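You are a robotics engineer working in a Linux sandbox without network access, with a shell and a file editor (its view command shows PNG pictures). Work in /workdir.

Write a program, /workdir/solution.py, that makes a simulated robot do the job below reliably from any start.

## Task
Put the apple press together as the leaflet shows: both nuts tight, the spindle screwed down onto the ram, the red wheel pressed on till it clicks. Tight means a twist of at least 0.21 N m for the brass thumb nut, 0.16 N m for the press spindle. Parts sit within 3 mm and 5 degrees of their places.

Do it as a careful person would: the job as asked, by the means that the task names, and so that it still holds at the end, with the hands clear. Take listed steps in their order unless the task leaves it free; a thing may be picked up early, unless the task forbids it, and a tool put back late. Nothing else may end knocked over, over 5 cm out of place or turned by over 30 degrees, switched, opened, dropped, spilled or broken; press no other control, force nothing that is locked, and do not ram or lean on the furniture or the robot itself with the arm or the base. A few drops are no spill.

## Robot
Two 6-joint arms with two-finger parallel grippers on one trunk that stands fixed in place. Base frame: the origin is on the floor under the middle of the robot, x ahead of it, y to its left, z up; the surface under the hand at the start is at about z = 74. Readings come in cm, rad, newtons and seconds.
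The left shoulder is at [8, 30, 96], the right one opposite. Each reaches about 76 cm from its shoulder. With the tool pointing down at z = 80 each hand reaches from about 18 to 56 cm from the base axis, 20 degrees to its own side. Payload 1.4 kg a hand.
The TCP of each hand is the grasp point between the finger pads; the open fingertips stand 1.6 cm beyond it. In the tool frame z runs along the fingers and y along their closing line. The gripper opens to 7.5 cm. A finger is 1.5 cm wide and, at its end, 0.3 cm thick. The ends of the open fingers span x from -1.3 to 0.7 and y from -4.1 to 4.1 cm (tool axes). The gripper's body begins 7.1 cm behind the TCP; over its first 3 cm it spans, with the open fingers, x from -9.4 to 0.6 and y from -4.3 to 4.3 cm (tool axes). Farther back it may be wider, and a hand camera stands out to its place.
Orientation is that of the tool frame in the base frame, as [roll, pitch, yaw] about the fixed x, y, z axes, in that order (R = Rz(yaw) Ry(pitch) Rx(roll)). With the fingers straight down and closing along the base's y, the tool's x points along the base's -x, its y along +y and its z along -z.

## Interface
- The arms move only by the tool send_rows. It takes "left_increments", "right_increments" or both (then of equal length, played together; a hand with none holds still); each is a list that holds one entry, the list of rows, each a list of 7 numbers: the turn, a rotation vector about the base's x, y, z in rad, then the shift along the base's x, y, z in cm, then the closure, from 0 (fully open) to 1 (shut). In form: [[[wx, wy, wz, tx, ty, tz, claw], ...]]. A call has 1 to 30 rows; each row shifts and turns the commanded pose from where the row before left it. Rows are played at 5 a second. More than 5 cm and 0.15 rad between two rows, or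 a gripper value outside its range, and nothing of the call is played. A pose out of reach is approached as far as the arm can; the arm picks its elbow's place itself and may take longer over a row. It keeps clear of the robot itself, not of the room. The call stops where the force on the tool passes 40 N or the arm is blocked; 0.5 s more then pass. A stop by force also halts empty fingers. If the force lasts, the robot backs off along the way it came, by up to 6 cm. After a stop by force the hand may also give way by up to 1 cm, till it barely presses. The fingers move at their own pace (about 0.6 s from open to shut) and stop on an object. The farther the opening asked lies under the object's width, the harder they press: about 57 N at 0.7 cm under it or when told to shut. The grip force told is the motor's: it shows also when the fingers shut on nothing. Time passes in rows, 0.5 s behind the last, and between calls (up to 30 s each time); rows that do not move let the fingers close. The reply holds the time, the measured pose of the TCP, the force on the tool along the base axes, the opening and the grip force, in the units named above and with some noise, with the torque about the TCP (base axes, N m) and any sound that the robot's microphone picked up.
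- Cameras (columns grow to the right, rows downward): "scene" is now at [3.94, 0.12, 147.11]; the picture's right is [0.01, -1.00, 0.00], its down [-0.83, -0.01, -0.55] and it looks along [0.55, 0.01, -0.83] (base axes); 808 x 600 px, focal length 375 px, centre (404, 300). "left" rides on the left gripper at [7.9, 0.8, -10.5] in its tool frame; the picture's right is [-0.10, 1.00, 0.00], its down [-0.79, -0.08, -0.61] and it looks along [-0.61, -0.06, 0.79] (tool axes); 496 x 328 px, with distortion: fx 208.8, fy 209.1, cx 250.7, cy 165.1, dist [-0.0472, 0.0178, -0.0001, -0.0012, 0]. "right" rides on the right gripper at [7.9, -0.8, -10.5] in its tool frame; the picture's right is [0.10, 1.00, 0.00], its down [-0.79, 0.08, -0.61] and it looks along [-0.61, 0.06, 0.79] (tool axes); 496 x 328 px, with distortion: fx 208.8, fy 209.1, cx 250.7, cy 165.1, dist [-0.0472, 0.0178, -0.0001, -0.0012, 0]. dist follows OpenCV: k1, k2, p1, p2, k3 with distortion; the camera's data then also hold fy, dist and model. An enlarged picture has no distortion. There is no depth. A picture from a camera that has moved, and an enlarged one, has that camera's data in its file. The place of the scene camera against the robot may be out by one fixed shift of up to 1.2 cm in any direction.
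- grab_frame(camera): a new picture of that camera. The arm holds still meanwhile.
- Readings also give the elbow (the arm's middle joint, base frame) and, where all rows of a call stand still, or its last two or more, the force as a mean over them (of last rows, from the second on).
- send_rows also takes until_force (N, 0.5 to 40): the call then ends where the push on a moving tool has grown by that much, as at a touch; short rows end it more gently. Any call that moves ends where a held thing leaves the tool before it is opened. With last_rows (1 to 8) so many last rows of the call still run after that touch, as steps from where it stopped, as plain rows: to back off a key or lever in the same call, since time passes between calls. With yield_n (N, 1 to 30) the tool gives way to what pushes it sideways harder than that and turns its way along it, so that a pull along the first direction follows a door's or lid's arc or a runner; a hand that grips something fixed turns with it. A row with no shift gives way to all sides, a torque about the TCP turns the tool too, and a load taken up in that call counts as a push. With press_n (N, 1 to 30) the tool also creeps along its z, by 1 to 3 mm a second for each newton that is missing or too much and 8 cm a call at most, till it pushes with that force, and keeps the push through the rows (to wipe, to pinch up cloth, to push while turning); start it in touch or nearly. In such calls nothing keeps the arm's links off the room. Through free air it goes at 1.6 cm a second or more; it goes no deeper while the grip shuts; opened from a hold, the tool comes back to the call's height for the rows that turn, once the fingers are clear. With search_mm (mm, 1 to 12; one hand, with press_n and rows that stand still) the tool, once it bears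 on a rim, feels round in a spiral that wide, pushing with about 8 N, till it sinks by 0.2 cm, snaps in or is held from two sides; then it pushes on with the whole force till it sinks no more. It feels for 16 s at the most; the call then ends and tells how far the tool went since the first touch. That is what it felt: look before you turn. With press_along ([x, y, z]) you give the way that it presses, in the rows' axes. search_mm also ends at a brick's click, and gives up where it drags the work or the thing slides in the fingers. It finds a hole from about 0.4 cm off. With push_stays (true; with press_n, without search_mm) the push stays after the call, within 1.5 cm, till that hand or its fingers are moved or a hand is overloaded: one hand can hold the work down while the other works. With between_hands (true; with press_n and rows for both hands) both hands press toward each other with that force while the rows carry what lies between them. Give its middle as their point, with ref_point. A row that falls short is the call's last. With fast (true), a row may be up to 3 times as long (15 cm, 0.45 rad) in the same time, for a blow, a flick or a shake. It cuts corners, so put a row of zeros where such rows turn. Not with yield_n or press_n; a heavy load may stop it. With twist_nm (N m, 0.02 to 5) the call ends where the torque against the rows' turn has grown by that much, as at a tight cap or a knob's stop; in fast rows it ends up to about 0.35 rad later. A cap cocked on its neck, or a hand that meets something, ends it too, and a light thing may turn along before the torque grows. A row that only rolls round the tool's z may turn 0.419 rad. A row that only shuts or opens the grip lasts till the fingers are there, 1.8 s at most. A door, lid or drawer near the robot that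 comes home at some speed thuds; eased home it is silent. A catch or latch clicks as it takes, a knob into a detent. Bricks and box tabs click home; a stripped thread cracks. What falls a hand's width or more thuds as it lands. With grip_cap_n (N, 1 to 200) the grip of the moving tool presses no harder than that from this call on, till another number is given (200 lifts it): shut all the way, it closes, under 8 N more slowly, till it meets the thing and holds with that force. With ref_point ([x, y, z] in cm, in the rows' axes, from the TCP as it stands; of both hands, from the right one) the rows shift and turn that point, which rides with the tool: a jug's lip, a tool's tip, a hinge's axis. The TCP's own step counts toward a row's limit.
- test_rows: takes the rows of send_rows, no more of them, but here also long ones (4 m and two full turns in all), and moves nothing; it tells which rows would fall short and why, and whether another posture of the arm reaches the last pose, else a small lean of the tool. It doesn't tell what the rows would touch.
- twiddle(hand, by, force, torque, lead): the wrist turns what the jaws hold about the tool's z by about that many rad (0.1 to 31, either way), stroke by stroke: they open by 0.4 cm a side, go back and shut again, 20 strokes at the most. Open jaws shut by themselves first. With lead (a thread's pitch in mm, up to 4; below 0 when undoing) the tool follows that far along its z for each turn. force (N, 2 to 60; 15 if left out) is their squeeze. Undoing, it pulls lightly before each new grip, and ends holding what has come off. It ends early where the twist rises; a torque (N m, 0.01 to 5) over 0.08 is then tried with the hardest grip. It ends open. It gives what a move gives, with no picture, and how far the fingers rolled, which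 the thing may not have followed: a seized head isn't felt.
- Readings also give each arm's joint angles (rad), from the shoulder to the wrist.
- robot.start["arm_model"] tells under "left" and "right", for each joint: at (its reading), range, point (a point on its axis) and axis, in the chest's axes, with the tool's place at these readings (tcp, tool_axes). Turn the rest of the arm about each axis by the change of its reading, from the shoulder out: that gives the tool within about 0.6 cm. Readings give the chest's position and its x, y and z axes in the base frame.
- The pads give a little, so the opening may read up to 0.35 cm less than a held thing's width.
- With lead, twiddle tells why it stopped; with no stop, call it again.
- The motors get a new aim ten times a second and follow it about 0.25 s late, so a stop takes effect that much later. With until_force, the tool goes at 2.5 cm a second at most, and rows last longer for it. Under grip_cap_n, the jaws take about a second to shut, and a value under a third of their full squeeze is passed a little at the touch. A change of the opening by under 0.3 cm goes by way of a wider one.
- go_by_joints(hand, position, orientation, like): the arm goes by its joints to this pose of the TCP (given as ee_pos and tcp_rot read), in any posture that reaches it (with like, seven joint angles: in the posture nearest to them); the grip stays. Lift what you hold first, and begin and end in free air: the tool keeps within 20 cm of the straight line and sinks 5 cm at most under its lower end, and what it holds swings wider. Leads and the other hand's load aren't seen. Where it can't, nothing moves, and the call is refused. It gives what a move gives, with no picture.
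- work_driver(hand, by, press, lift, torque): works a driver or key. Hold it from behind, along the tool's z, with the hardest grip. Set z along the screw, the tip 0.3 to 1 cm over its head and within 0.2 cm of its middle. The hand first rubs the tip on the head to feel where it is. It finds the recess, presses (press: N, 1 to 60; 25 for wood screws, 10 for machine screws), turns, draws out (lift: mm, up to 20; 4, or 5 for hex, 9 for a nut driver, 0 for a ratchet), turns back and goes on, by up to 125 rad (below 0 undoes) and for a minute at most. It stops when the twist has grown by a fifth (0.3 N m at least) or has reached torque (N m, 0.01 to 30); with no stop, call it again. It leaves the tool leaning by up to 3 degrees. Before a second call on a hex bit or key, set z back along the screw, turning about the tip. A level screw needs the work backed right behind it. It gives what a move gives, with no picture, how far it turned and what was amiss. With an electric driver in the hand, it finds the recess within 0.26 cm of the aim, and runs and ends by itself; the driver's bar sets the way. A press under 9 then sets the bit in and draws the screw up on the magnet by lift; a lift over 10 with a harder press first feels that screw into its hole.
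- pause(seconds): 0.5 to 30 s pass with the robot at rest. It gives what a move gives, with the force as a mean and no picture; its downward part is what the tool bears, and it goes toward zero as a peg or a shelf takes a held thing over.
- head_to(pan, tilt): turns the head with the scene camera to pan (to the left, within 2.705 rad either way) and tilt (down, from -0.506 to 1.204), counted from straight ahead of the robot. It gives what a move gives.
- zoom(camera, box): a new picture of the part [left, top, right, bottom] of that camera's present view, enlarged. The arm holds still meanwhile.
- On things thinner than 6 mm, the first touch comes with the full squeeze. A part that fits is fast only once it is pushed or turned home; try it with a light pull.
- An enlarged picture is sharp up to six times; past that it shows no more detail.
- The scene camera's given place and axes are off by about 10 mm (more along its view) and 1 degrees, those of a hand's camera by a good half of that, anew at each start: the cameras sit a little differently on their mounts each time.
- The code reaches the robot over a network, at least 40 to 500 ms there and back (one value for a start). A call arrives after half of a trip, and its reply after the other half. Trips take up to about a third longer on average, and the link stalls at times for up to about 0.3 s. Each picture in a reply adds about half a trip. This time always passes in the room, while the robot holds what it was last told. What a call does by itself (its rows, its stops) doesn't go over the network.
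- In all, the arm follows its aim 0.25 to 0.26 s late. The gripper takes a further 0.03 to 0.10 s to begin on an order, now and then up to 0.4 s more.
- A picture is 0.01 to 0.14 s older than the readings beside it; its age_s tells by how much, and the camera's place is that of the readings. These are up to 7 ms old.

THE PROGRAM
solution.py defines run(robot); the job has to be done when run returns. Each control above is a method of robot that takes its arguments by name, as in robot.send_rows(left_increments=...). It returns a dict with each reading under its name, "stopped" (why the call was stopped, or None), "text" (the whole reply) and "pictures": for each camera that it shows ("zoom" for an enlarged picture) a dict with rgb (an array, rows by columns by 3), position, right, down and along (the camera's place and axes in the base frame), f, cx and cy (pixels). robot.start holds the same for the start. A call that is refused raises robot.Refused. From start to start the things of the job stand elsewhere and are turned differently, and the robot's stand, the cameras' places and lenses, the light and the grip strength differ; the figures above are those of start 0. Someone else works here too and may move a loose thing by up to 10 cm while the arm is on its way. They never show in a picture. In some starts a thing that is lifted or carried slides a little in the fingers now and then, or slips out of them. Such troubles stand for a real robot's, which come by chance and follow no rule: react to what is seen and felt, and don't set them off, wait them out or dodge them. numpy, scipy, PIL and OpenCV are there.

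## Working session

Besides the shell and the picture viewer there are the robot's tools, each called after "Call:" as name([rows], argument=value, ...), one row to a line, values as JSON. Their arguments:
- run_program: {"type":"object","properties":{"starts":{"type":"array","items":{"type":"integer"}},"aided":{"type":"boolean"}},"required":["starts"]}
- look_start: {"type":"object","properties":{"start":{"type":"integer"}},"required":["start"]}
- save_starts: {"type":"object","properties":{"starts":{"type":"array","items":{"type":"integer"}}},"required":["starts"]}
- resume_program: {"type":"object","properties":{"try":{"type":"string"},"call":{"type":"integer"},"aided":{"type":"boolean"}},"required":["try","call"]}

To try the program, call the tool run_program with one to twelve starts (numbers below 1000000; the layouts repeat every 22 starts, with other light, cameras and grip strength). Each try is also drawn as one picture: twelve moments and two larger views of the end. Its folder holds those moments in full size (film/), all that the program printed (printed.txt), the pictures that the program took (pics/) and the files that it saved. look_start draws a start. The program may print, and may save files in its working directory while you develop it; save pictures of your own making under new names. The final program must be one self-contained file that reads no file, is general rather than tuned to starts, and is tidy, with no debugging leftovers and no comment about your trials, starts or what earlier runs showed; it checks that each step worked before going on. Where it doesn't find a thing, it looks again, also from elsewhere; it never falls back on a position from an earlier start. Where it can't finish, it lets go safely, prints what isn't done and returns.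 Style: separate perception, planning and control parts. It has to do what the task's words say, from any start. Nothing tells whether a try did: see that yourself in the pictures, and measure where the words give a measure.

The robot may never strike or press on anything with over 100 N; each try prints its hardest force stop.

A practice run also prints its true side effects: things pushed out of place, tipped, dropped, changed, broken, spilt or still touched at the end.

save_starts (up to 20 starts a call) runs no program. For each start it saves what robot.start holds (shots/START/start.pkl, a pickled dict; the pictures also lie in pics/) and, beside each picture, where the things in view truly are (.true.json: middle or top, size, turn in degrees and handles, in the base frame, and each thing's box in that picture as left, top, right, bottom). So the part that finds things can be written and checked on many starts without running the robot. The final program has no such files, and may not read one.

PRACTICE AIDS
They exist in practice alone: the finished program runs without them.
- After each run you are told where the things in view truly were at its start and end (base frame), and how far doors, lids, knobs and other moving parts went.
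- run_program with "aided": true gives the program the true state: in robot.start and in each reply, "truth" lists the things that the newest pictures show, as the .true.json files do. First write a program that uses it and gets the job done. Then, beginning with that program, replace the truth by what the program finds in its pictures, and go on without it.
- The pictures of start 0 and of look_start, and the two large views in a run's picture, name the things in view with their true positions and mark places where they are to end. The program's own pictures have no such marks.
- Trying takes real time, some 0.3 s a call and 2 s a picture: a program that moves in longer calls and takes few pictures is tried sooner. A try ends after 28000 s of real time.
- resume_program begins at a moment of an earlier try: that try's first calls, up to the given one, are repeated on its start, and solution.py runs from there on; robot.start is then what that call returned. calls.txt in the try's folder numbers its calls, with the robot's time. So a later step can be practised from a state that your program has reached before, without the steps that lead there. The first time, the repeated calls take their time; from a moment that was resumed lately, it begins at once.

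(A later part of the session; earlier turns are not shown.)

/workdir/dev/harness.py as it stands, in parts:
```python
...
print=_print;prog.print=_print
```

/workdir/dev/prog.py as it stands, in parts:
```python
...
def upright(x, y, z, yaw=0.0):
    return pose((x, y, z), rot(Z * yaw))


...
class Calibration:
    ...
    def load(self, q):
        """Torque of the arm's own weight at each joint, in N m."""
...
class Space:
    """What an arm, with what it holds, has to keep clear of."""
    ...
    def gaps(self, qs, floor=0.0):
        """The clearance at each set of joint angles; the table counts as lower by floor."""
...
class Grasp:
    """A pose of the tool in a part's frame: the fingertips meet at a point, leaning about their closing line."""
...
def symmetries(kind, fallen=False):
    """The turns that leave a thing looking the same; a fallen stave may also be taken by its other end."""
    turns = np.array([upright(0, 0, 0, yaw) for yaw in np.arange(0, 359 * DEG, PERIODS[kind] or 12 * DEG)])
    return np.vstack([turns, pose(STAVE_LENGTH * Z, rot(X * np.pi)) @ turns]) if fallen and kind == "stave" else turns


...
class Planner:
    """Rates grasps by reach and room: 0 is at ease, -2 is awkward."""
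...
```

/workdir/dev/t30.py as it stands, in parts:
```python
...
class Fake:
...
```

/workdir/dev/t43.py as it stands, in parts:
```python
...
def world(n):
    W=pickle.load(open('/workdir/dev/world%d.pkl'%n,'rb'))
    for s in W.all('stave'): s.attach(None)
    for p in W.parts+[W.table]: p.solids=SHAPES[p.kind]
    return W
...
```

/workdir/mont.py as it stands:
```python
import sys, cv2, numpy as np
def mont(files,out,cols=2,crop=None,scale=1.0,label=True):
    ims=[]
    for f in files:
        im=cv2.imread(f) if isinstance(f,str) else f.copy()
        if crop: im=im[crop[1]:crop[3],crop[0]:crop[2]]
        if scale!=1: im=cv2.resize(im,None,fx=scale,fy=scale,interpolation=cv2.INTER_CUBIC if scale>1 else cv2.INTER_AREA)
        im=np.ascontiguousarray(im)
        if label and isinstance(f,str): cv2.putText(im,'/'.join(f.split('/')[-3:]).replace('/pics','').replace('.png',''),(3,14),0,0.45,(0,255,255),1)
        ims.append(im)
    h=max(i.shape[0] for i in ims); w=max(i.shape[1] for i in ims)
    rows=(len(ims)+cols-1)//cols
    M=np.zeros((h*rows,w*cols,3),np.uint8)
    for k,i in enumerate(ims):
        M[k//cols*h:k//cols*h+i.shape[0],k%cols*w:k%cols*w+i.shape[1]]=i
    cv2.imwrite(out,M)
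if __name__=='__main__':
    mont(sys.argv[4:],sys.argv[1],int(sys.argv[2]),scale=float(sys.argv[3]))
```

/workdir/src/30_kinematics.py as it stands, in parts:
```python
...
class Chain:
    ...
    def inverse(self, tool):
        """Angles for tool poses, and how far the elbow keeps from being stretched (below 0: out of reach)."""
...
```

```bash
cd /workdir; for s in 3 4 13 6; do echo "=== $s"; grep -v 'there? ' runs/046_start$s/log.txt | cut -c1-200 | head -n 36; done; cat > ov.py <<'EOF'
import sys,glob,cv2
from mont import mont
r,_,s=sys.argv[1].partition('/')
d=sorted(glob.glob('/workdir/runs/%03d_start%s'%(int(r),s or '*')))[0]
fs=sorted(glob.glob(d+'/ov_*.jpg'),key=lambda f:int(f.split('_')[-1][:-4]))
if len(sys.argv)>2:
    ids=[]
    for a in sys.argv[2:]:
        if ':' in a: lo,hi=a.split(':');ids+=list(range(len(fs)))[int(lo or 0):int(hi) if hi else None]
        else: ids.append(int(a))
    fs=[fs[i] for i in ids]
ims=[cv2.imread(f) for f in fs];ims=[cv2.resize(i,(437,324),interpolation=cv2.INTER_AREA) if i.shape[0]>400 and len(ims)>4 else i for i in ims]
mont(ims,'/workdir/v/a.png',3 if len(ims)>4 else 2)
EOF
python3 ov.py 46/13 8:14
```

```text
=== 3
 fix 0 r ok press 0.90/319 | hand turn [-3.3  3.3 -2.6] shift [ 0.25 -0.58 -0.53] | 0.1s
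 fix 1 r ok press 0.89/357 | hand turn [0.  0.8 0.1] shift [-0.22  0.28  0.2 ] | 0.1s
 fix 2 r ok press 0.88/346 | hand turn [ 0.1 -0.4  0.2] shift [-0.15 -0.08  0.01] | 0.1s
 fix 3 r ok press 0.89/282 | hand turn [-0.   0.1 -0.1] shift [ 0.12  0.03 -0.03] | 0.1s
 fix 4 l ok press 0.92/293 | hand turn [ 1.2  1.  -1.3] shift [ 0.26  0.57 -0.3 ] | 0.1s
 fix 5 l ok press 0.90/322 | hand turn [0.1 0.1 0.1] shift [-0.17  0.    0.16] | 0.2s
 fix 6 l ok press 0.90/248 | hand turn [-0.1 -0.1 -0.1] shift [-0.13  0.2  -0.14] | 0.1s
 fix 7 l ok press 0.92/237 | hand turn [ 0.1  0.  -0. ] shift [-0.03  0.02 -0.04] | 0.1s
READY True call 36 t 0 missing [] to clear []
   press [52.1 -9.8 74. ] 0
   leaflet [71.3 -4.4 74.4] 2
   rack [39.6 17.2 74. ] 0
   beam [ 34.8 -32.6  74. ] 91
   ram [35.9 -1.  74. ] 0
   block [ 43.6 -41.9  74. ] 90
   wheel [ 75.2 -48.2  74. ] 0
   black hoop [58.3 19.6 74. ] 109
   flanged hoop [ 51.5 -32.2  74. ] 170
   nut [ 34.1 -54.6  74. ] 0
   nut [ 60.2 -54.9  74. ] 0
   spindle [ 40.  -15.3  74. ] 15
PLAN drag wheel right [ 75.2 -48.2  74. ] [-6.8  1.8 -0. ] -0.2
   reach 0 turn [-0.2 -0.3  0.1] shift [ 0.11 -0.09  0.14] F [-4.4  0.8  0.2] w 0.0
 fix 8 r BAD nut 0.00/0 wheel 0.99/387 | hand turn [0. 0. 0.] shift [0. 0. 0.] | turn [0. 0. 0.] shift [0. 0. 0.] 0.1s
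!! SETBACK ('the wheel is not where it was',) ['co', '_carry_out', 'drag', '_close_in']
Setback: the wheel is not where it was
 panorama 10
now [ 75.25 -48.21  74.  ]
PLAN wheel right w 3.18 lean -55 pinch [0. 0. 2.] early 0.0 -1.8/-1.5 from [ 75.2 -48.2  74. ] to [ 64. -44.  74.] table
   reach 0 turn [ 0.2 -0.2  0.4] shift [0.04 0.12 0.36] F [0.4 1.1 0.3] w 4.74
 fix 10 r BAD nut 0.00/0 wheel 0.81/198 | hand turn [0. 0. 0.] shift [0. 0. 0.] | turn [0. 0. 0.] shift [0. 0. 0.] 0.1s
!! SETBACK ('the wheel is not where it was',) ['co', '_carry_out', 'pick', '_close_in']
Setback: the wheel is not where it was
 panorama 12
Not done: stave (not fitted), stave (not fitted), stave (not fitted), stave (not fitted), stave (not fitted), stave (not fitted), stave (not fitted), stave (not fitted), stave (not fitted), stave (not
END call 63 t 0
=== 4
 fix 0 r ok press 0.91/372 | hand turn [ 0.7  1.8 -2.8] shift [-0.91  0.08 -0.17] | 0.2s
 fix 1 r ok press 0.88/316 | hand turn [ 0.3 -0.2 -0. ] shift [-0.05 -0.19  0.03] | 0.1s
 fix 2 r ok press 0.90/336 | hand turn [-0.1  0.2  0.1] shift [-0.09 -0.12 -0.13] | 0.1s
 fix 3 r ok press 0.92/356 | hand turn [-0.1  0.1  0.1] shift [-0.07 -0.09 -0.06] | 0.1s
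 fix 4 l ok press 0.91/334 | hand turn [ 3.3  0.9 -4.9] shift [-0.38  0.81 -0.26] | 0.2s
 fix 5 l ok press 0.91/344 | hand turn [ 0.9 -0.1 -0.1] shift [ 0.07  0.26 -0.01] | 0.1s
 fix 6 l ok press 0.88/269 | hand turn [-0.1 -0.6  0. ] shift [0.01 0.16 0.13] | 0.1s
 fix 7 l ok press 0.87/297 | hand turn [-0.1 -0.1  0.2] shift [0.07 0.28 0.01] | 0.2s
READY True call 39 t 0 missing [] to clear []
   press [51.2  0.3 74. ] 0
   leaflet [73.  10.5 74.4] 1
   rack [38.9 27.4 74. ] 0
   beam [ 33.8 -34.   74. ] 86
   ram [ 48.4 -49.1  74. ] 0
   block [ 42.5 -31.7  74. ] -1
   wheel [ 52.6 -23.7  74. ] 0
   black hoop [61.6 36.5 74. ] 108
   flanged hoop [37. -2. 74.] 79
   nut [ 61.7 -41.5  74. ] 0
   nut [ 73.6 -14.4  74. ] 0
   spindle [ 46.3 -37.1  74. ] -10
PLAN drag nut right [ 73.6 -14.4  74. ] [-6.8 -1.6 -0. ] -0.3
   reach 0 turn [ 0.2 -0.4  0.1] shift [-0.03  0.17  0.13] F [-0.6 -1.2  0.4] w 0.0
 fix 8 r ok nut 1.00/160 | hand turn [-0.1  0.3 -0. ] shift [ 0.01 -0.03 -0.3 ] | turn [ 0. -0.  0.] shift [ 0.   -0.03  0.  ] 0.1s
   reach 2 turn [ 0.  -0.1  0. ] shift [-0.01  0.1  -0.06] F [0.2 0.3 1.2] w 0.0
   reach 1 turn [ 0.1 -0.6 -0. ] shift [ 0.14 -0.07 -0.06] F [ 3.4 -0.2  0.5] w 0.0
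 panorama 10
  search nut (array([ 73.7, -14.3,  74. ]), 0, np.float32(1.8518918), False)
now [ 73.72 -14.33  74.  ]
Traceback (most recent call last):
  File "/workdir/dev/e23.py", line 13, in run
    m=j._aside(far) or j.planner.by_way_of(j.world.resting_poses(kind),far,j._seat_for(far));j._attempt(j._carry_out,m)
                                                                                             ~~~~~~~~~~^^^^^^^^^^^^^^^^
  File "/workdir/dev/prog.py", line 2649, in _attempt
    action(*arguments)
    ~~~~~~^^^^^^^^^^^^
=== 13
 fix 0 r ok press 0.87/364 | hand turn [ 2.  -0.3 -4.9] shift [-0.02  0.32  0.19] | 0.2s
 fix 1 r ok press 0.87/330 | hand turn [0.5 0.7 0.2] shift [ 0.05  0.24 -0.07] | 0.1s
 fix 2 r ok press 0.87/345 | hand turn [-0.1  0.1 -0. ] shift [-0.2  -0.11 -0.32] | 0.1s
 fix 3 r ok press 0.85/303 | hand turn [ 0.  -0.   0.1] shift [-0.1  -0.11  0.02] | 0.1s
 fix 4 l ok press 0.94/353 | hand turn [ 0.2 -0.7 -3.3] shift [ 0.35  0.02 -0.08] | 0.2s
 fix 5 l ok press 0.92/271 | hand turn [-0.1 -0.5  0.2] shift [-0.11  0.06  0.33] | 0.1s
 fix 6 l ok press 0.92/272 | hand turn [ 0.8 -0.2  0. ] shift [-0.01  0.1  -0.32] | 0.1s
 fix 7 l ok press 0.91/369 | hand turn [-0.   0.  -0.2] shift [-0.09  0.01  0.04] | 0.1s
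READY True call 37 t 0 missing [] to clear []
   press [52.3  0.  74. ] 0
   leaflet [73.3 -2.1 74.4] 0
   rack [39.8 27.1 74. ] 0
   beam [ 31.9 -27.2  74. ] 91
   ram [ 42.6 -18.7  74. ] 0
   block [ 43.8 -32.   74. ] 0
   wheel [ 55.5 -45.   74. ] 0
   black hoop [58.3 26.6 74. ] 176
   flanged hoop [ 62.  -23.1  74. ] 98
   nut [ 76.6 -30.2  74. ] 0
   nut [ 37.9 -37.9  74. ] 0
   spindle [32.7 -3.  74. ] -16
PLAN drag nut right [ 76.6 -30.2  74. ] [-7.  0. -0.] -0.2
   reach 0 turn [ 0.3 -0.2 -0.2] shift [-0.01  0.2   0.06] F [-2.4  0.7 -0.2] w 0.0
 fix 8 r ok flanged hoop 0.98/436 nut 0.97/152 | hand turn [ 0.   0.1 -0. ] shift [ 0.06  0.01 -0.11] | turn [ 0.  0. -0.] shift [-0.03  0.    0.  ] 0.2s
   reach 0 turn [ 0.3 -0.3 -0.2] shift [-0.1   0.19  0.17] F [-2.4  0.7 -0.2] w 0.0
   reach 3 turn [0.1 0.4 0.1] shift [-0.05  0.17 -0.13] F [ 0.2 -0.1  1.6] w 0.0
 panorama 10
  search nut (array([ 74.9, -30.6,  74. ]), 0, np.float32(1.7091854), False)
now [ 74.93 -30.64  74.  ]
PLAN nut right w 3.08 lean -52 pinch [0.  0.  1.4] early 0.0 -0.9/-0.5 from [ 74.9 -30.6  74. ] to [ 40. -56.  74.] table
   reach 0 turn [ 0.   0.2 -0.1] shift [-0.09  0.19  0.22] F [ 0.3 -0.4  1.4] w 4.67
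 fix 10 r ok flanged hoop 0.97/496 nut 0.62/113 | hand turn [-0.   0.2 -0. ] shift [ 0.04 -0.02 -0.36] | turn [-0. -0.  0.] shift [-0.03 -0.    0.  ] 0.2s
   reach 1 turn [0.1 0.3 0.2] shift [-0.05  0.27 -0.36] F [-11.9  -0.5   3. ] w 4.67
 fix 12 r BAD flanged hoop 0.97/499 nut 0.45/90 | hand turn [0. 0. 0.] shift [0. 0. 0.] | turn [0. 0. 0.] shift [0. 0. 0.] 0.1s
!! SETBACK ('the nut is not where it was',) ['co', '_carry_out', 'pick', '_close_in']
Setback: the nut is not where it was
=== 6
 fix 0 r ok press 0.89/324 | hand turn [-0.1 -0.8  2.1] shift [-0.76 -0.87  0.23] | 0.2s
 fix 1 r ok press 0.78/249 | hand turn [ 0.5 -0.3  0.1] shift [-0.03 -0.31 -0.26] | 0.1s
 fix 2 r ok press 0.88/323 | hand turn [-0.2 -0.1 -0. ] shift [ 0.03 -0.17 -0.19] | 0.1s
 fix 3 r ok press 0.89/314 | hand turn [-0.   0.1  0.1] shift [-0.16 -0.18 -0.07] | 0.1s
 fix 4 l ok press 0.91/396 | hand turn [-1.1  0.1  0.3] shift [-0.79 -1.08 -0.06] | 0.2s
 fix 5 l ok press 0.91/328 | hand turn [1.  0.8 0.3] shift [ 0.16  0.19 -0.29] | 0.1s
 fix 6 l ok press 0.89/376 | hand turn [-0.  -0.3  0.1] shift [-0.06  0.16  0.12] | 0.1s
 fix 7 l ok press 0.88/338 | hand turn [ 0.  -0.  -0.1] shift [-0.1   0.08  0.02] | 0.1s
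 fix 8 l ok press 0.89/114 | hand turn [-0.1  0.  -0. ] shift [-0.16 -0.05  0.04] | 0.1s
  search nut (array([62.2, -7.3, 75.7]), 180, np.float32(1.1340462), False)
  search spindle None
 fix 9 r ok press 0.82/222 | hand turn [ 0.  -0.1  0. ] shift [-0.01 -0.08  0.1 ] | 0.2s
  search spindle (array([ 55.8, -15.9,  74. ]), 0, np.float32(1.2112749), False)
READY True call 42 t 0 missing [] to clear []
   press [51.3 -6.  74. ] 0
   leaflet [75.2 -1.7 74.3] 0
   rack [38.7 21.  74. ] 0
   beam [ 33.2 -35.   74. ] 89
   ram [ 49.3 -28.1  74. ] 0
   block [ 42.8 -38.1  74. ] 0
   wheel [ 56.7 -57.8  74. ] 0
   black hoop [61.4 31.7 74. ] 40
   flanged hoop [ 67.5 -37.   74. ] 161
   nut [35.9 -9.3 74. ] 0
   nut [62.2 -7.3 75.7] 0
   spindle [ 55.8 -15.9  74. ] -8
 panorama 10
  search spindle (array([ 71.5, -31.9,  74.5]), 82, np.float32(0.9588226), False)
now [62.19 -7.34 75.7 ]
Traceback (most recent call last):
  File "/workdir/dev/e23.py", line 13, in run
    m=j._aside(far) or j.planner.by_way_of(j.world.resting_poses(kind),far,j._seat_for(far));j._attempt(j._carry_out,m)
                                                                                             ~~~~~~~~~~^^^^^^^^^^^^^^^^
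  File "/workdir/dev/prog.py", line 2649, in _attempt
    action(*arguments)
    ~~~~~~^^^^^^^^^^^^
```

View /workdir/v/a.png

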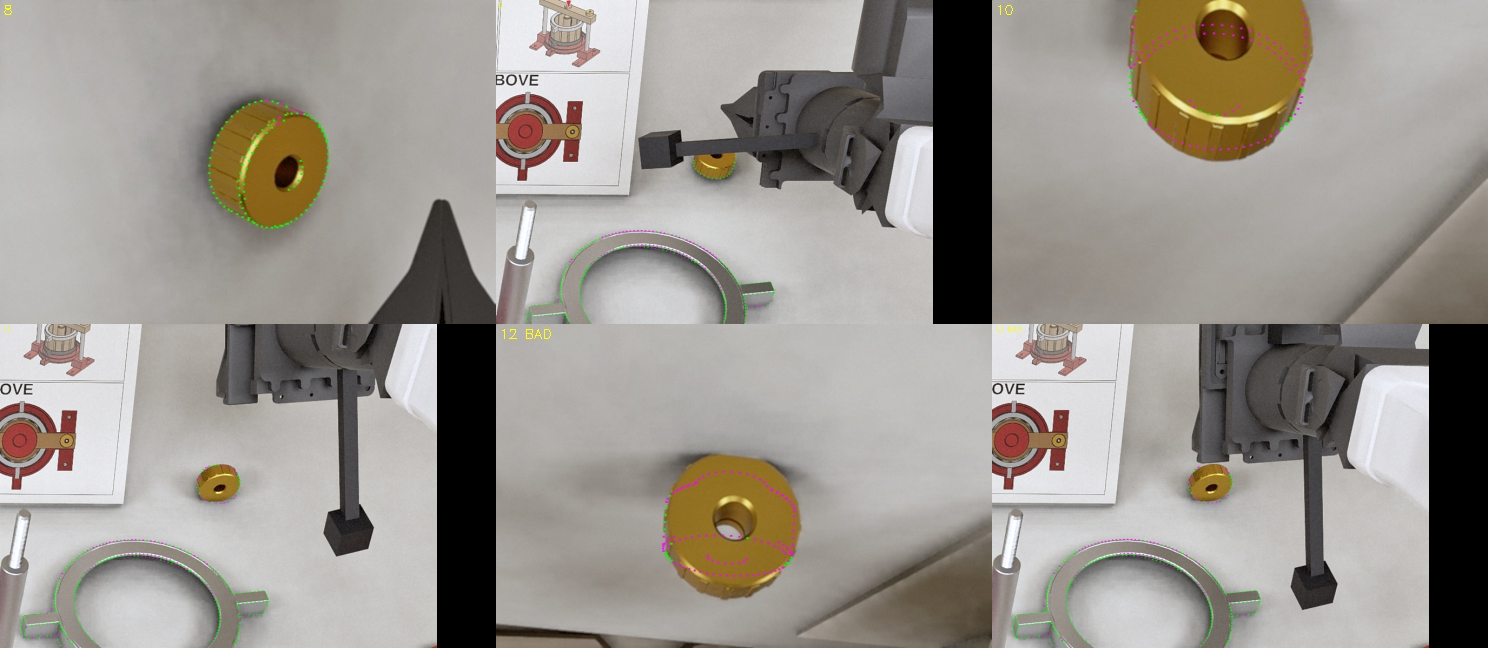

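```bash
cd /workdir/dev; cat t30.py | head -20; cat > t53.py <<'EOF'
from t43 import *
rig=Rig(Fake(13));arm=rig.right;W=world(13);P=Planner(rig,W)
for h in (1.1,1.4,1.6,1.95):
  for lean in (49,51,52,53,54,55,56,58,60):
    g=Grasp((0,0,h),0,-lean,3.08)
    out=[]
    for d in (66,67,68,68.5,69,69.5,70,71):
        best=-9
        ws=upright(8+d,-30,74)@symmetries('nut')
        ws=upright(8+d,-30,74)@np.array([upright(0,0,0,a*DEG) for a in range(0,360,3)])
        qs,m=arm.calibration.inverse(ws@g.tool);k=m.argmax()
        out.append('%.2f'%m[k])
    gap=Space(arm,[],4.6).gaps(qs[k:k+1]*0+arm.calibration.inverse(upright(8+60,-30,74)@(inv(upright(8+d,-30,74))@ws[k])@g.tool)[0][None])
    print(h,lean,out,gap.round(2),qs[k].round(2))
print(arm.chain.low,arm.chain.high)
EOF
python3 t53.py; sed -n 1,81p ../src/30_kinematics.py
```

```text
from harness import *
class Fake:
    def __init__(s,n): s.start=pickle.load(open('/workdir/shots/%d/start.pkl'%n,'rb'))
def world(n):
    W=pickle.load(open('/workdir/dev/world%d.pkl'%n,'rb'))
    for s in W.all('stave'): s.attach(None)
    return W
def pocket(pr,k): return pr.pose@upright(0,0,0,k*30*DEG)@pose((POCKET_RADIUS,0,POCKET_FLOOR))
if __name__=='__main__':
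  for n in map(int,sys.argv[1:]):
    W=world(n);rig=Rig(Fake(n));P=Planner(rig,W);pr=W.one('press');t=time.time();out=[]
    left=W.all('stave');todo=list(range(12))
    far=lambda k:min(np.linalg.norm(pocket(pr,k)[:2,3]-(6,s*30)) for s in (1,-1))
    todo.sort(key=lambda k:-pocket(pr,k)[0,3])
    for k in todo:
        best=None;st=Station(pocket(pr,k),3,.4,((0,0),(.7,.2),(1.3,.6)))
        for arm in rig.arms:
            put=P.choices(arm,left[0],st,obstacles=W.obstacles())
            if not put: continue
            gs=sorted(put,key=lambda g:-put[g].rating-g.merit)[:25]
1.1 49 ['0.15', '0.05', '-0.14', '-0.17', '-0.21', '-0.25', '-0.30', '-0.38'] [0.28] [ 0.    1.59  0.24  0.46 -0.    0.  ]
1.1 51 ['0.19', '0.12', '-0.01', '-0.12', '-0.16', '-0.20', '-0.24', '-0.32'] [0.06] [ 0.    1.6   0.24  0.41 -0.    0.  ]
1.1 52 ['0.21', '0.14', '0.04', '-0.07', '-0.14', '-0.18', '-0.22', '-0.30'] [-0.21] [ 0.    1.61  0.24  0.39 -0.    0.  ]
1.1 53 ['0.23', '0.17', '0.08', '0.02', '-0.11', '-0.15', '-0.19', '-0.27'] [-0.48] [ 0.    1.61  0.24  0.36 -0.    0.  ]
1.1 54 ['0.25', '0.19', '0.11', '0.06', '-0.02', '-0.13', '-0.17', '-0.25'] [-0.76] [ 0.    1.62  0.24  0.34 -0.    0.  ]
1.1 55 ['0.27', '0.21', '0.14', '0.09', '0.03', '-0.10', '-0.14', '-0.22'] [-1.03] [ 0.    1.63  0.24  0.32 -0.    0.  ]
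1.1 56 ['0.28', '0.23', '0.16', '0.12', '0.07', '-0.00', '-0.12', '-0.20'] [-1.31] [ 0.    1.63  0.24  0.29 -0.    0.  ]
1.1 58 ['0.31', '0.26', '0.20', '0.17', '0.13', '0.08', '0.01', '-0.15'] [-1.85] [ 0.    1.64  0.24  0.24 -0.    0.  ]
1.1 60 ['0.34', '0.29', '0.23', '0.20', '0.17', '0.13', '0.08', '-0.11'] [-2.4] [ 0.    1.66  0.24  0.2  -0.    0.  ]
1.4 49 ['0.15', '0.05', '-0.14', '-0.17', '-0.21', '-0.25', '-0.29', '-0.38'] [0.58] [ 0.    1.59  0.24  0.46 -0.    0.  ]
1.4 51 ['0.19', '0.12', '-0.01', '-0.12', '-0.16', '-0.20', '-0.24', '-0.32'] [0.36] [ 0.    1.6   0.24  0.42 -0.    0.  ]
1.4 52 ['0.22', '0.14', '0.04', '-0.06', '-0.14', '-0.18', '-0.21', '-0.30'] [0.09] [ 0.    1.6   0.24  0.39 -0.    0.  ]
1.4 53 ['0.23', '0.17', '0.08', '0.02', '-0.11', '-0.15', '-0.19', '-0.27'] [-0.18] [ 0.    1.61  0.24  0.37 -0.    0.  ]
1.4 54 ['0.25', '0.19', '0.11', '0.06', '-0.02', '-0.13', '-0.16', '-0.24'] [-0.46] [ 0.    1.61  0.24  0.35 -0.    0.  ]
1.4 55 ['0.27', '0.21', '0.14', '0.09', '0.04', '-0.10', '-0.14', '-0.22'] [-0.73] [ 0.    1.62  0.24  0.32 -0.    0.  ]
1.4 56 ['0.28', '0.23', '0.16', '0.12', '0.07', '0.00', '-0.12', '-0.20'] [-1.01] [ 0.    1.63  0.24  0.3  -0.    0.  ]
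1.4 58 ['0.31', '0.26', '0.20', '0.17', '0.13', '0.08', '0.01', '-0.15'] [-1.55] [ 0.    1.64  0.24  0.25 -0.    0.  ]
1.4 60 ['0.34', '0.29', '0.23', '0.20', '0.17', '0.13', '0.08', '-0.11'] [-2.1] [ 0.    1.65  0.24  0.2  -0.    0.  ]
1.6 49 ['0.15', '0.05', '-0.13', '-0.17', '-0.21', '-0.25', '-0.29', '-0.38'] [0.78] [ 0.    1.58  0.24  0.46 -0.    0.  ]
1.6 51 ['0.19', '0.12', '-0.01', '-0.12', '-0.16', '-0.20', '-0.24', '-0.32'] [0.56] [ 0.    1.59  0.24  0.42 -0.    0.  ]
1.6 52 ['0.22', '0.15', '0.05', '-0.06', '-0.14', '-0.17', '-0.21', '-0.29'] [0.29] [ 0.    1.6   0.24  0.4  -0.    0.  ]
1.6 53 ['0.23', '0.17', '0.08', '0.02', '-0.11', '-0.15', '-0.19', '-0.27'] [0.02] [ 0.    1.6   0.24  0.37 -0.    0.  ]
1.6 54 ['0.25', '0.19', '0.11', '0.06', '-0.02', '-0.13', '-0.16', '-0.24'] [-0.26] [ 0.    1.61  0.24  0.35 -0.    0.  ]
1.6 55 ['0.27', '0.21', '0.14', '0.10', '0.04', '-0.10', '-0.14', '-0.22'] [-0.53] [ 0.    1.62  0.24  0.33 -0.    0.  ]
1.6 56 ['0.28', '0.23', '0.16', '0.12', '0.07', '0.00', '-0.12', '-0.20'] [-0.81] [ 0.    1.62  0.24  0.3  -0.    0.  ]
1.6 58 ['0.31', '0.26', '0.20', '0.17', '0.13', '0.08', '0.02', '-0.15'] [-1.35] [ 0.    1.63  0.24  0.25 -0.    0.  ]
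1.6 60 ['0.34', '0.29', '0.24', '0.20', '0.17', '0.13', '0.08', '-0.11'] [-1.9] [ 0.    1.65  0.24  0.21 -0.    0.  ]
1.95 49 ['0.15', '0.05', '-0.13', '-0.17', '-0.21', '-0.25', '-0.29', '-0.38'] [1.13] [ 0.    1.58  0.24  0.47 -0.    0.  ]
1.95 51 ['0.19', '0.12', '-0.01', '-0.12', '-0.16', '-0.20', '-0.24', '-0.32'] [0.91] [ 0.    1.59  0.24  0.43 -0.    0.  ]
1.95 52 ['0.22', '0.15', '0.05', '-0.05', '-0.13', '-0.17', '-0.21', '-0.29'] [0.64] [ 0.    1.59  0.24  0.4  -0.    0.  ]
1.95 53 ['0.24', '0.17', '0.08', '0.02', '-0.11', '-0.15', '-0.19', '-0.27'] [0.37] [ 0.    1.6   0.24  0.38 -0.    0.  ]
1.95 54 ['0.25', '0.19', '0.12', '0.06', '-0.01', '-0.12', '-0.16', '-0.24'] [0.09] [ 0.    1.6   0.24  0.36 -0.    0.  ]
1.95 55 ['0.27', '0.21', '0.14', '0.10', '0.04', '-0.10', '-0.14', '-0.22'] [-0.18] [ 0.    1.61  0.24  0.33 -0.    0.  ]
1.95 56 ['0.29', '0.23', '0.16', '0.12', '0.08', '0.01', '-0.12', '-0.19'] [-0.46] [ 0.    1.62  0.24  0.31 -0.    0.  ]
1.95 58 ['0.31', '0.26', '0.20', '0.17', '0.13', '0.08', '0.02', '-0.15'] [-1.] [ 0.    1.63  0.24  0.26 -0.    0.  ]
1.95 60 ['0.34', '0.29', '0.24', '0.21', '0.17', '0.13', '0.09', '-0.11'] [-1.55] [ 0.    1.64  0.24  0.21 -0.    0.  ]
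[-2.58 -1.54  0.03 -1.54 -1.54 -2.06] [3.02 2.06 3.05 1.54 1.54 2.06]


# =============================================================================
# Arm kinematics
# =============================================================================

class Chain:
    """Closed-form kinematics of one arm.

    The six angles are: azimuth, shoulder, elbow, wrist pitch, wrist yaw and
    roll, each counted the same way for both arms.
    """

    SHOULDER_OUT, UPPER, FORE, FORE_BEND = 2.0, 26.4, 25.224, 0.2402
    WRIST, HAND, CRANK = 7.4, 16.63, 4.4

    def __init__(self, model, chest):
        self.origin = np.array([*model["point"][0][:2], model["point"][1][2]]) + chest
        azimuth_sign = np.sign(model["axis"][0][2])
        ranges = np.array(model["range"])[[0, 1, 3, 4, 5, 6]]
        ranges[0] = np.sort(ranges[0] * azimuth_sign)
        ranges[4] -= np.pi / 2
        self.low, self.high = ranges.T

    def frames(self, q):
        """Origins of the six joints and rotations of the links behind them."""
        q = np.asarray(q, float)

        def about(axis, angle):
            return rot(np.multiply.outer(angle, axis))

        r1 = about(Z, q[..., 0])
        r2 = r1 @ about(Y, q[..., 1])
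        r3 = r2 @ about(Y, q[..., 2])
        r4 = r3 @ about(Y, q[..., 3])
        r5 = r4 @ about(-X, q[..., 4])
        r6 = r5 @ about(Z, q[..., 5])
        shoulder = self.origin + self.SHOULDER_OUT * r1[..., 0]
        elbow = shoulder + self.UPPER * r2[..., 2]
        wrist = elbow + r3 @ (self.FORE * np.array([-np.sin(self.FORE_BEND), 0, np.cos(self.FORE_BEND)]))
        flange = wrist + self.WRIST * r4[..., 2]
        origin = np.broadcast_to(self.origin, shoulder.shape)
        return (origin, shoulder, elbow, wrist, flange, flange), (r1, r2, r3, r4, r5, r6)

    def forward(self, q):
        points, rotations = self.frames(q)
        tool = np.zeros(np.shape(q)[:-1] + (4, 4))
        tool[..., :3, :3] = rotations[5]
        tool[..., :3, 3] = points[5] + rotations[5] @ np.array([self.CRANK, 0, self.HAND])
        tool[..., 3, 3] = 1
        return tool

    def inverse(self, tool):
        """Angles for tool poses, and how far the elbow keeps from being stretched (below 0: out of reach)."""
        x, z = tool[..., :3, 0], tool[..., :3, 2]
        flange = tool[..., :3, 3] - self.CRANK * x - self.HAND * z - self.origin
        azimuth = np.arctan2(flange[..., 1], flange[..., 0])
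        c, s = np.cos(azimuth), np.sin(azimuth)
        yaw = np.arcsin(np.clip(-s * z[..., 0] + c * z[..., 1], -1, 1))
        pitch = np.arctan2(c * z[..., 0] + s * z[..., 1], z[..., 2]) % (2 * np.pi)
        out = np.hypot(flange[..., 0], flange[..., 1]) - self.SHOULDER_OUT - self.WRIST * np.sin(pitch)
        up = flange[..., 2] - self.WRIST * np.cos(pitch)
        cosine = (out ** 2 + up ** 2 - self.UPPER ** 2 - self.FORE ** 2) / (2 * self.UPPER * self.FORE)
        bend = np.arccos(np.clip(cosine, -1, 1))
        shoulder = np.arctan2(out, up) - np.arctan2(self.FORE * np.sin(bend), self.UPPER + self.FORE * np.cos(bend))
        elbow = bend + self.FORE_BEND
        x0 = np.stack([c * np.cos(pitch), s * np.cos(pitch), -np.sin(pitch)], -1)
        roll = np.arctan2(np.sum(np.cross(x0, x) * z, -1), np.sum(x0 * x, -1))
        q = np.stack([azimuth, shoulder, elbow, pitch - shoulder - elbow, yaw, roll], -1)
        return q, np.where(cosine < 1, 0.5 * (bend - 0.2), 0.9 - cosine)

    def margin(self, q):
        """How far joint angles keep from their limits."""
        return np.minimum(q - self.low, self.high - q).min(-1)

    def jacobian(self, q):
        """Turn and shift of the tool for a unit turn of each joint."""
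        points, r = self.frames(q)
        axes = np.array([Z, r[1][:, 1], r[2][:, 1], r[3][:, 1], -r[4][:, 0], r[5][:, 2]])
        lever = self.forward(q)[:3, 3] - np.array(points)
        return np.hstack([axes, np.cross(axes, lever)]).T
```

```bash
cd /workdir; ls runs/046_start6 runs/046_start6/pics | head -80; python3 - <<'EOF'
import glob
from mont import mont
fs=sorted(glob.glob('runs/046_start6/pics/*.png'))
print(len(fs))
EOF
```

```text
runs/046_start6:
calls.txt
film
film.png
log.txt
ov_000.jpg
ov_001.jpg
ov_002.jpg
ov_003.jpg
ov_004.jpg
ov_005.jpg
ov_006.jpg
ov_007.jpg
ov_008.jpg
ov_009.jpg
pan_010.jpg
pics
printed.txt
ready.pkl
solution.py

runs/046_start6/pics:
000_left.json
000_left.png
000_right.json
000_right.png
000_scene.json
000_scene.png
003_zoom.json
003_zoom.png
004_zoom.json
004_zoom.png
005_zoom.json
005_zoom.png
007_zoom.json
007_zoom.png
008_zoom.json
008_zoom.png
009_zoom.json
009_zoom.png
012_zoom.json
012_zoom.png
013_zoom.json
013_zoom.png
015_zoom.json
015_zoom.png
018_zoom.json
018_zoom.png
020_zoom.json
020_zoom.png
024_zoom.json
024_zoom.png
026_zoom.json
026_zoom.png
030_zoom.json
030_zoom.png
031_zoom.json
031_zoom.png
034_zoom.json
034_zoom.png
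036_zoom.json
036_zoom.png
039_zoom.json
039_zoom.png
042_zoom.json
042_zoom.png
045_zoom.json
045_zoom.png
048_zoom.json
048_zoom.png
049_zoom.json
049_zoom.png
054_zoom.json
054_zoom.png
055_zoom.json
055_zoom.png
058_zoom.json
058_zoom.png
059_zoom.json
059_zoom.png
33
```

View /workdir/runs/046_start6/pan_010.jpg

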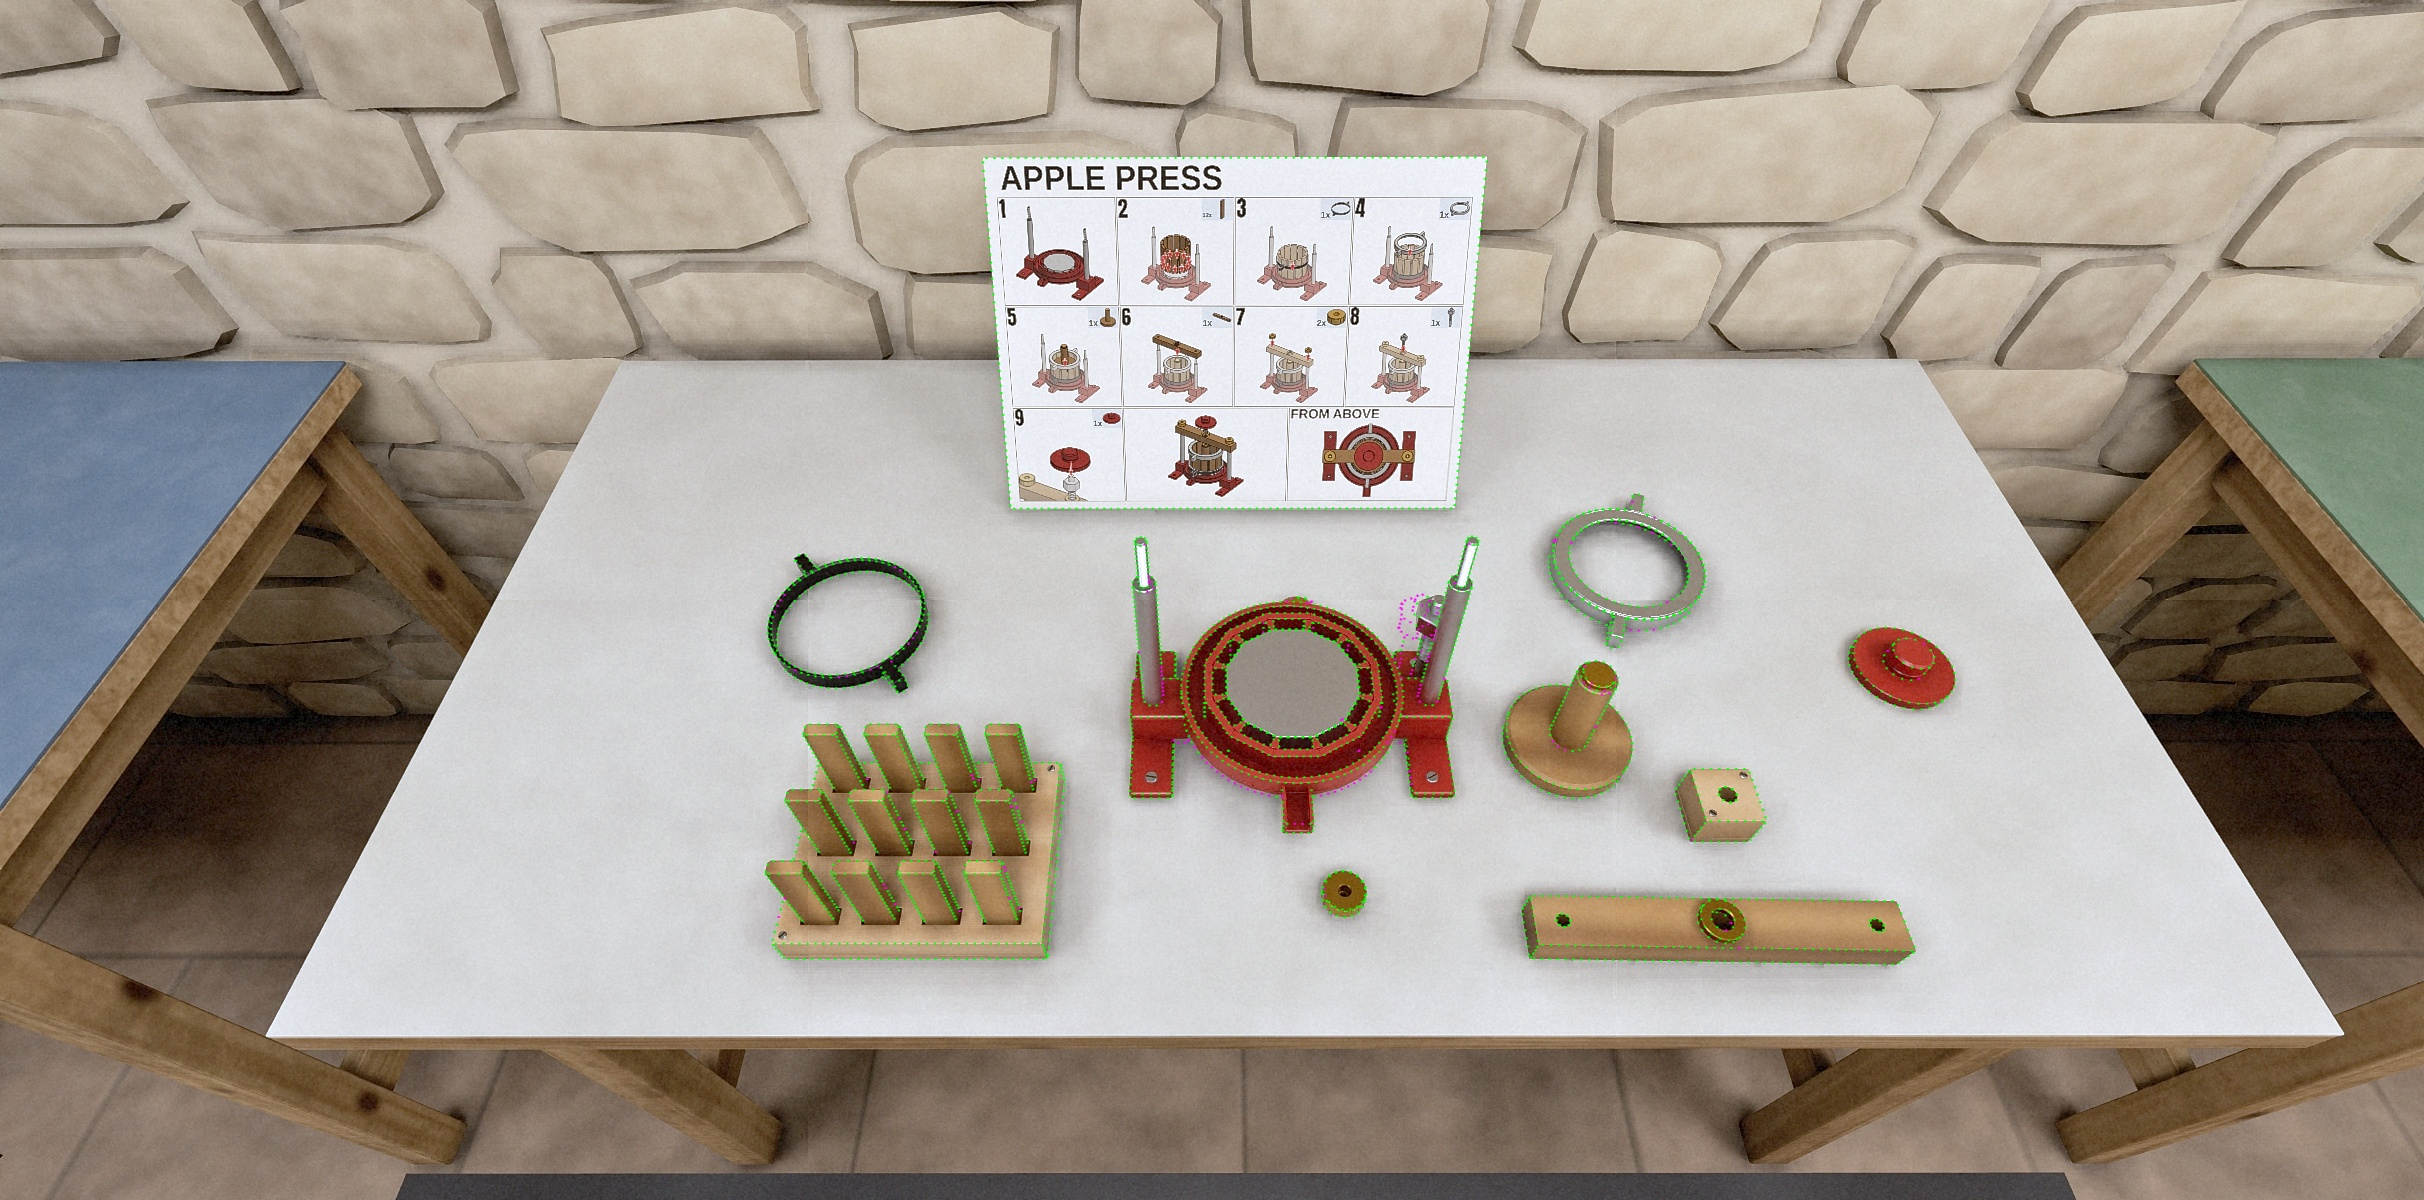

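```bash
cd /workdir; python3 - <<'EOF'
from mont import mont
mont(['runs/046_start6/pics/%03d_zoom.png'%k for k in (45,48,49,42,39,36)],'v/a.png',3)
EOF
tail -n 22 runs/046_start6/calls.txt | cut -c1-150
```

```text
28 54.8 s send_rows
29 55.0 s zoom
30 58.6 s send_rows
31 58.7 s zoom
32 65.7 s send_rows
33 65.9 s zoom
34 71.7 s send_rows
35 71.8 s zoom
36 77.0 s send_rows
37 77.1 s zoom
38 77.4 s zoom
39 84.5 s send_rows
40 89.5 s send_rows
41 89.7 s zoom
42 90.0 s zoom
43 114.9 s send_rows
44 115.1 s zoom
45 115.3 s zoom
46 115.6 s zoom
47 115.8 s zoom
48 116.0 s zoom
49 116.3 s zoom
```

View /workdir/v/a.png

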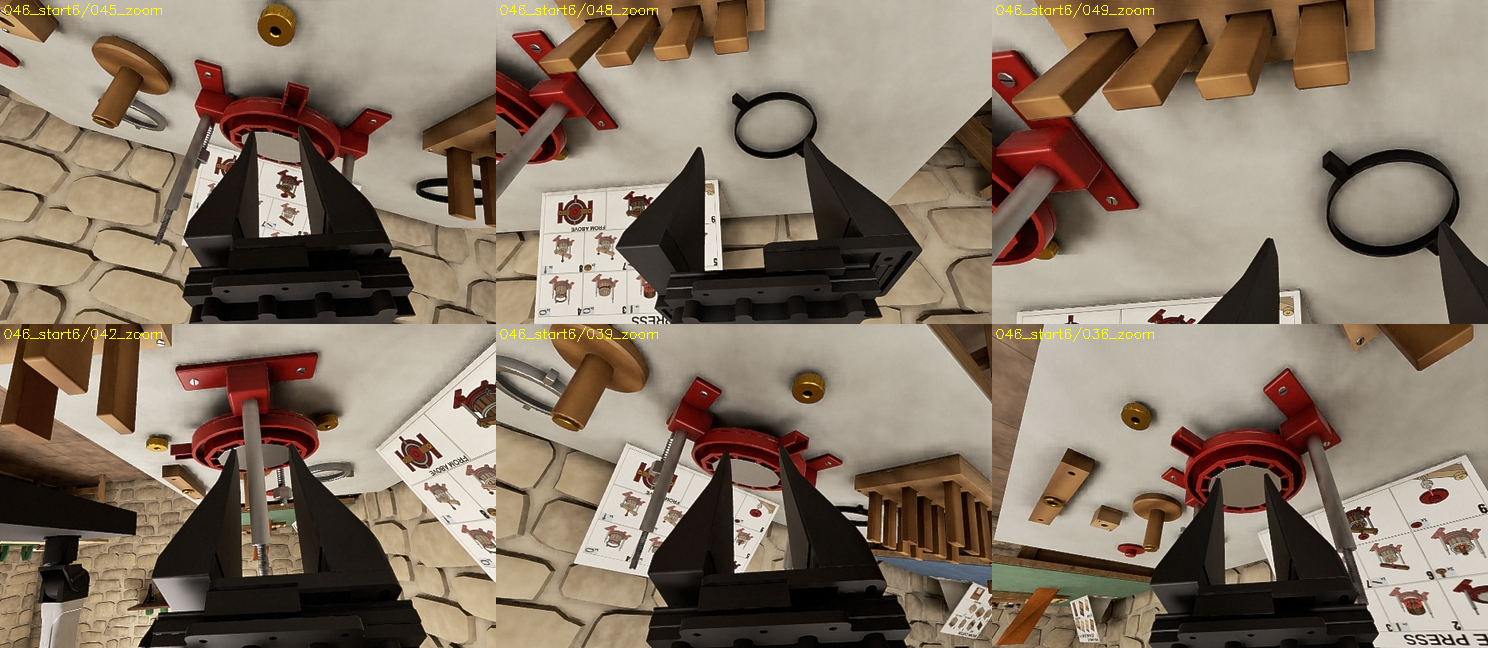

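```bash
cd /workdir; python3 - <<'EOF'
from mont import mont
import cv2
a=cv2.imread('runs/046_start6/pan_010.jpg')[520:820,1280:1560]
b=cv2.imread('runs/046_start6/pics/054_zoom.png');c=cv2.imread('runs/046_start6/pics/055_zoom.png')
mont([cv2.resize(a,None,fx=2,fy=2,interpolation=cv2.INTER_CUBIC),b,c],'v/a.png',3)
EOF
python3 - <<'EOF'
import json
t=json.load(open('/workdir/shots/6/pics/000_scene.true.json')) if True else 0
print(str(t)[:200])
for x in (t if isinstance(t,list) else t.get('things',t)):
    if 'stave' not in str(x): print(x)
EOF
```

```text
{'time_s': 0.0, 'things': [{'name': 'oak stave', 'centre': [34.3, 28.3, 79.6], 'size': [2.4, 1.0, 10.0], 'yaw': -90.0, 'tilt': 0, 'foot_top_z': [74.6, 84.6], 'box': [265, 340, 289, 362]}, {'name': 'oa
{'name': 'black hoop', 'centre': [62.2, 32.6, 74.8], 'size': [18.0, 13.3, 1.6], 'yaw': 40.0, 'tilt': 0, 'foot_top_z': [74.0, 75.6], 'box': [272, 240, 319, 287]}
{'name': 'flanged hoop', 'centre': [68.3, -36.1, 74.8], 'size': [18.0, 13.3, 1.6], 'yaw': 161.0, 'tilt': 0, 'foot_top_z': [74.0, 75.6], 'box': [528, 227, 578, 270]}
{'name': 'pressing ram', 'centre': [49.9, -27.0, 78.9], 'size': [9.8, 9.8, 9.8], 'yaw': -99.0, 'tilt': 0, 'foot_top_z': [74.0, 83.8], 'box': [510, 283, 551, 329]}
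{'name': 'cross beam', 'centre': [33.9, -33.9, 75.6], 'size': [25.6, 3.6, 3.2], 'yaw': -91.0, 'tilt': 0, 'foot_top_z': [74.0, 77.2], 'box': [514, 360, 646, 387]}
```

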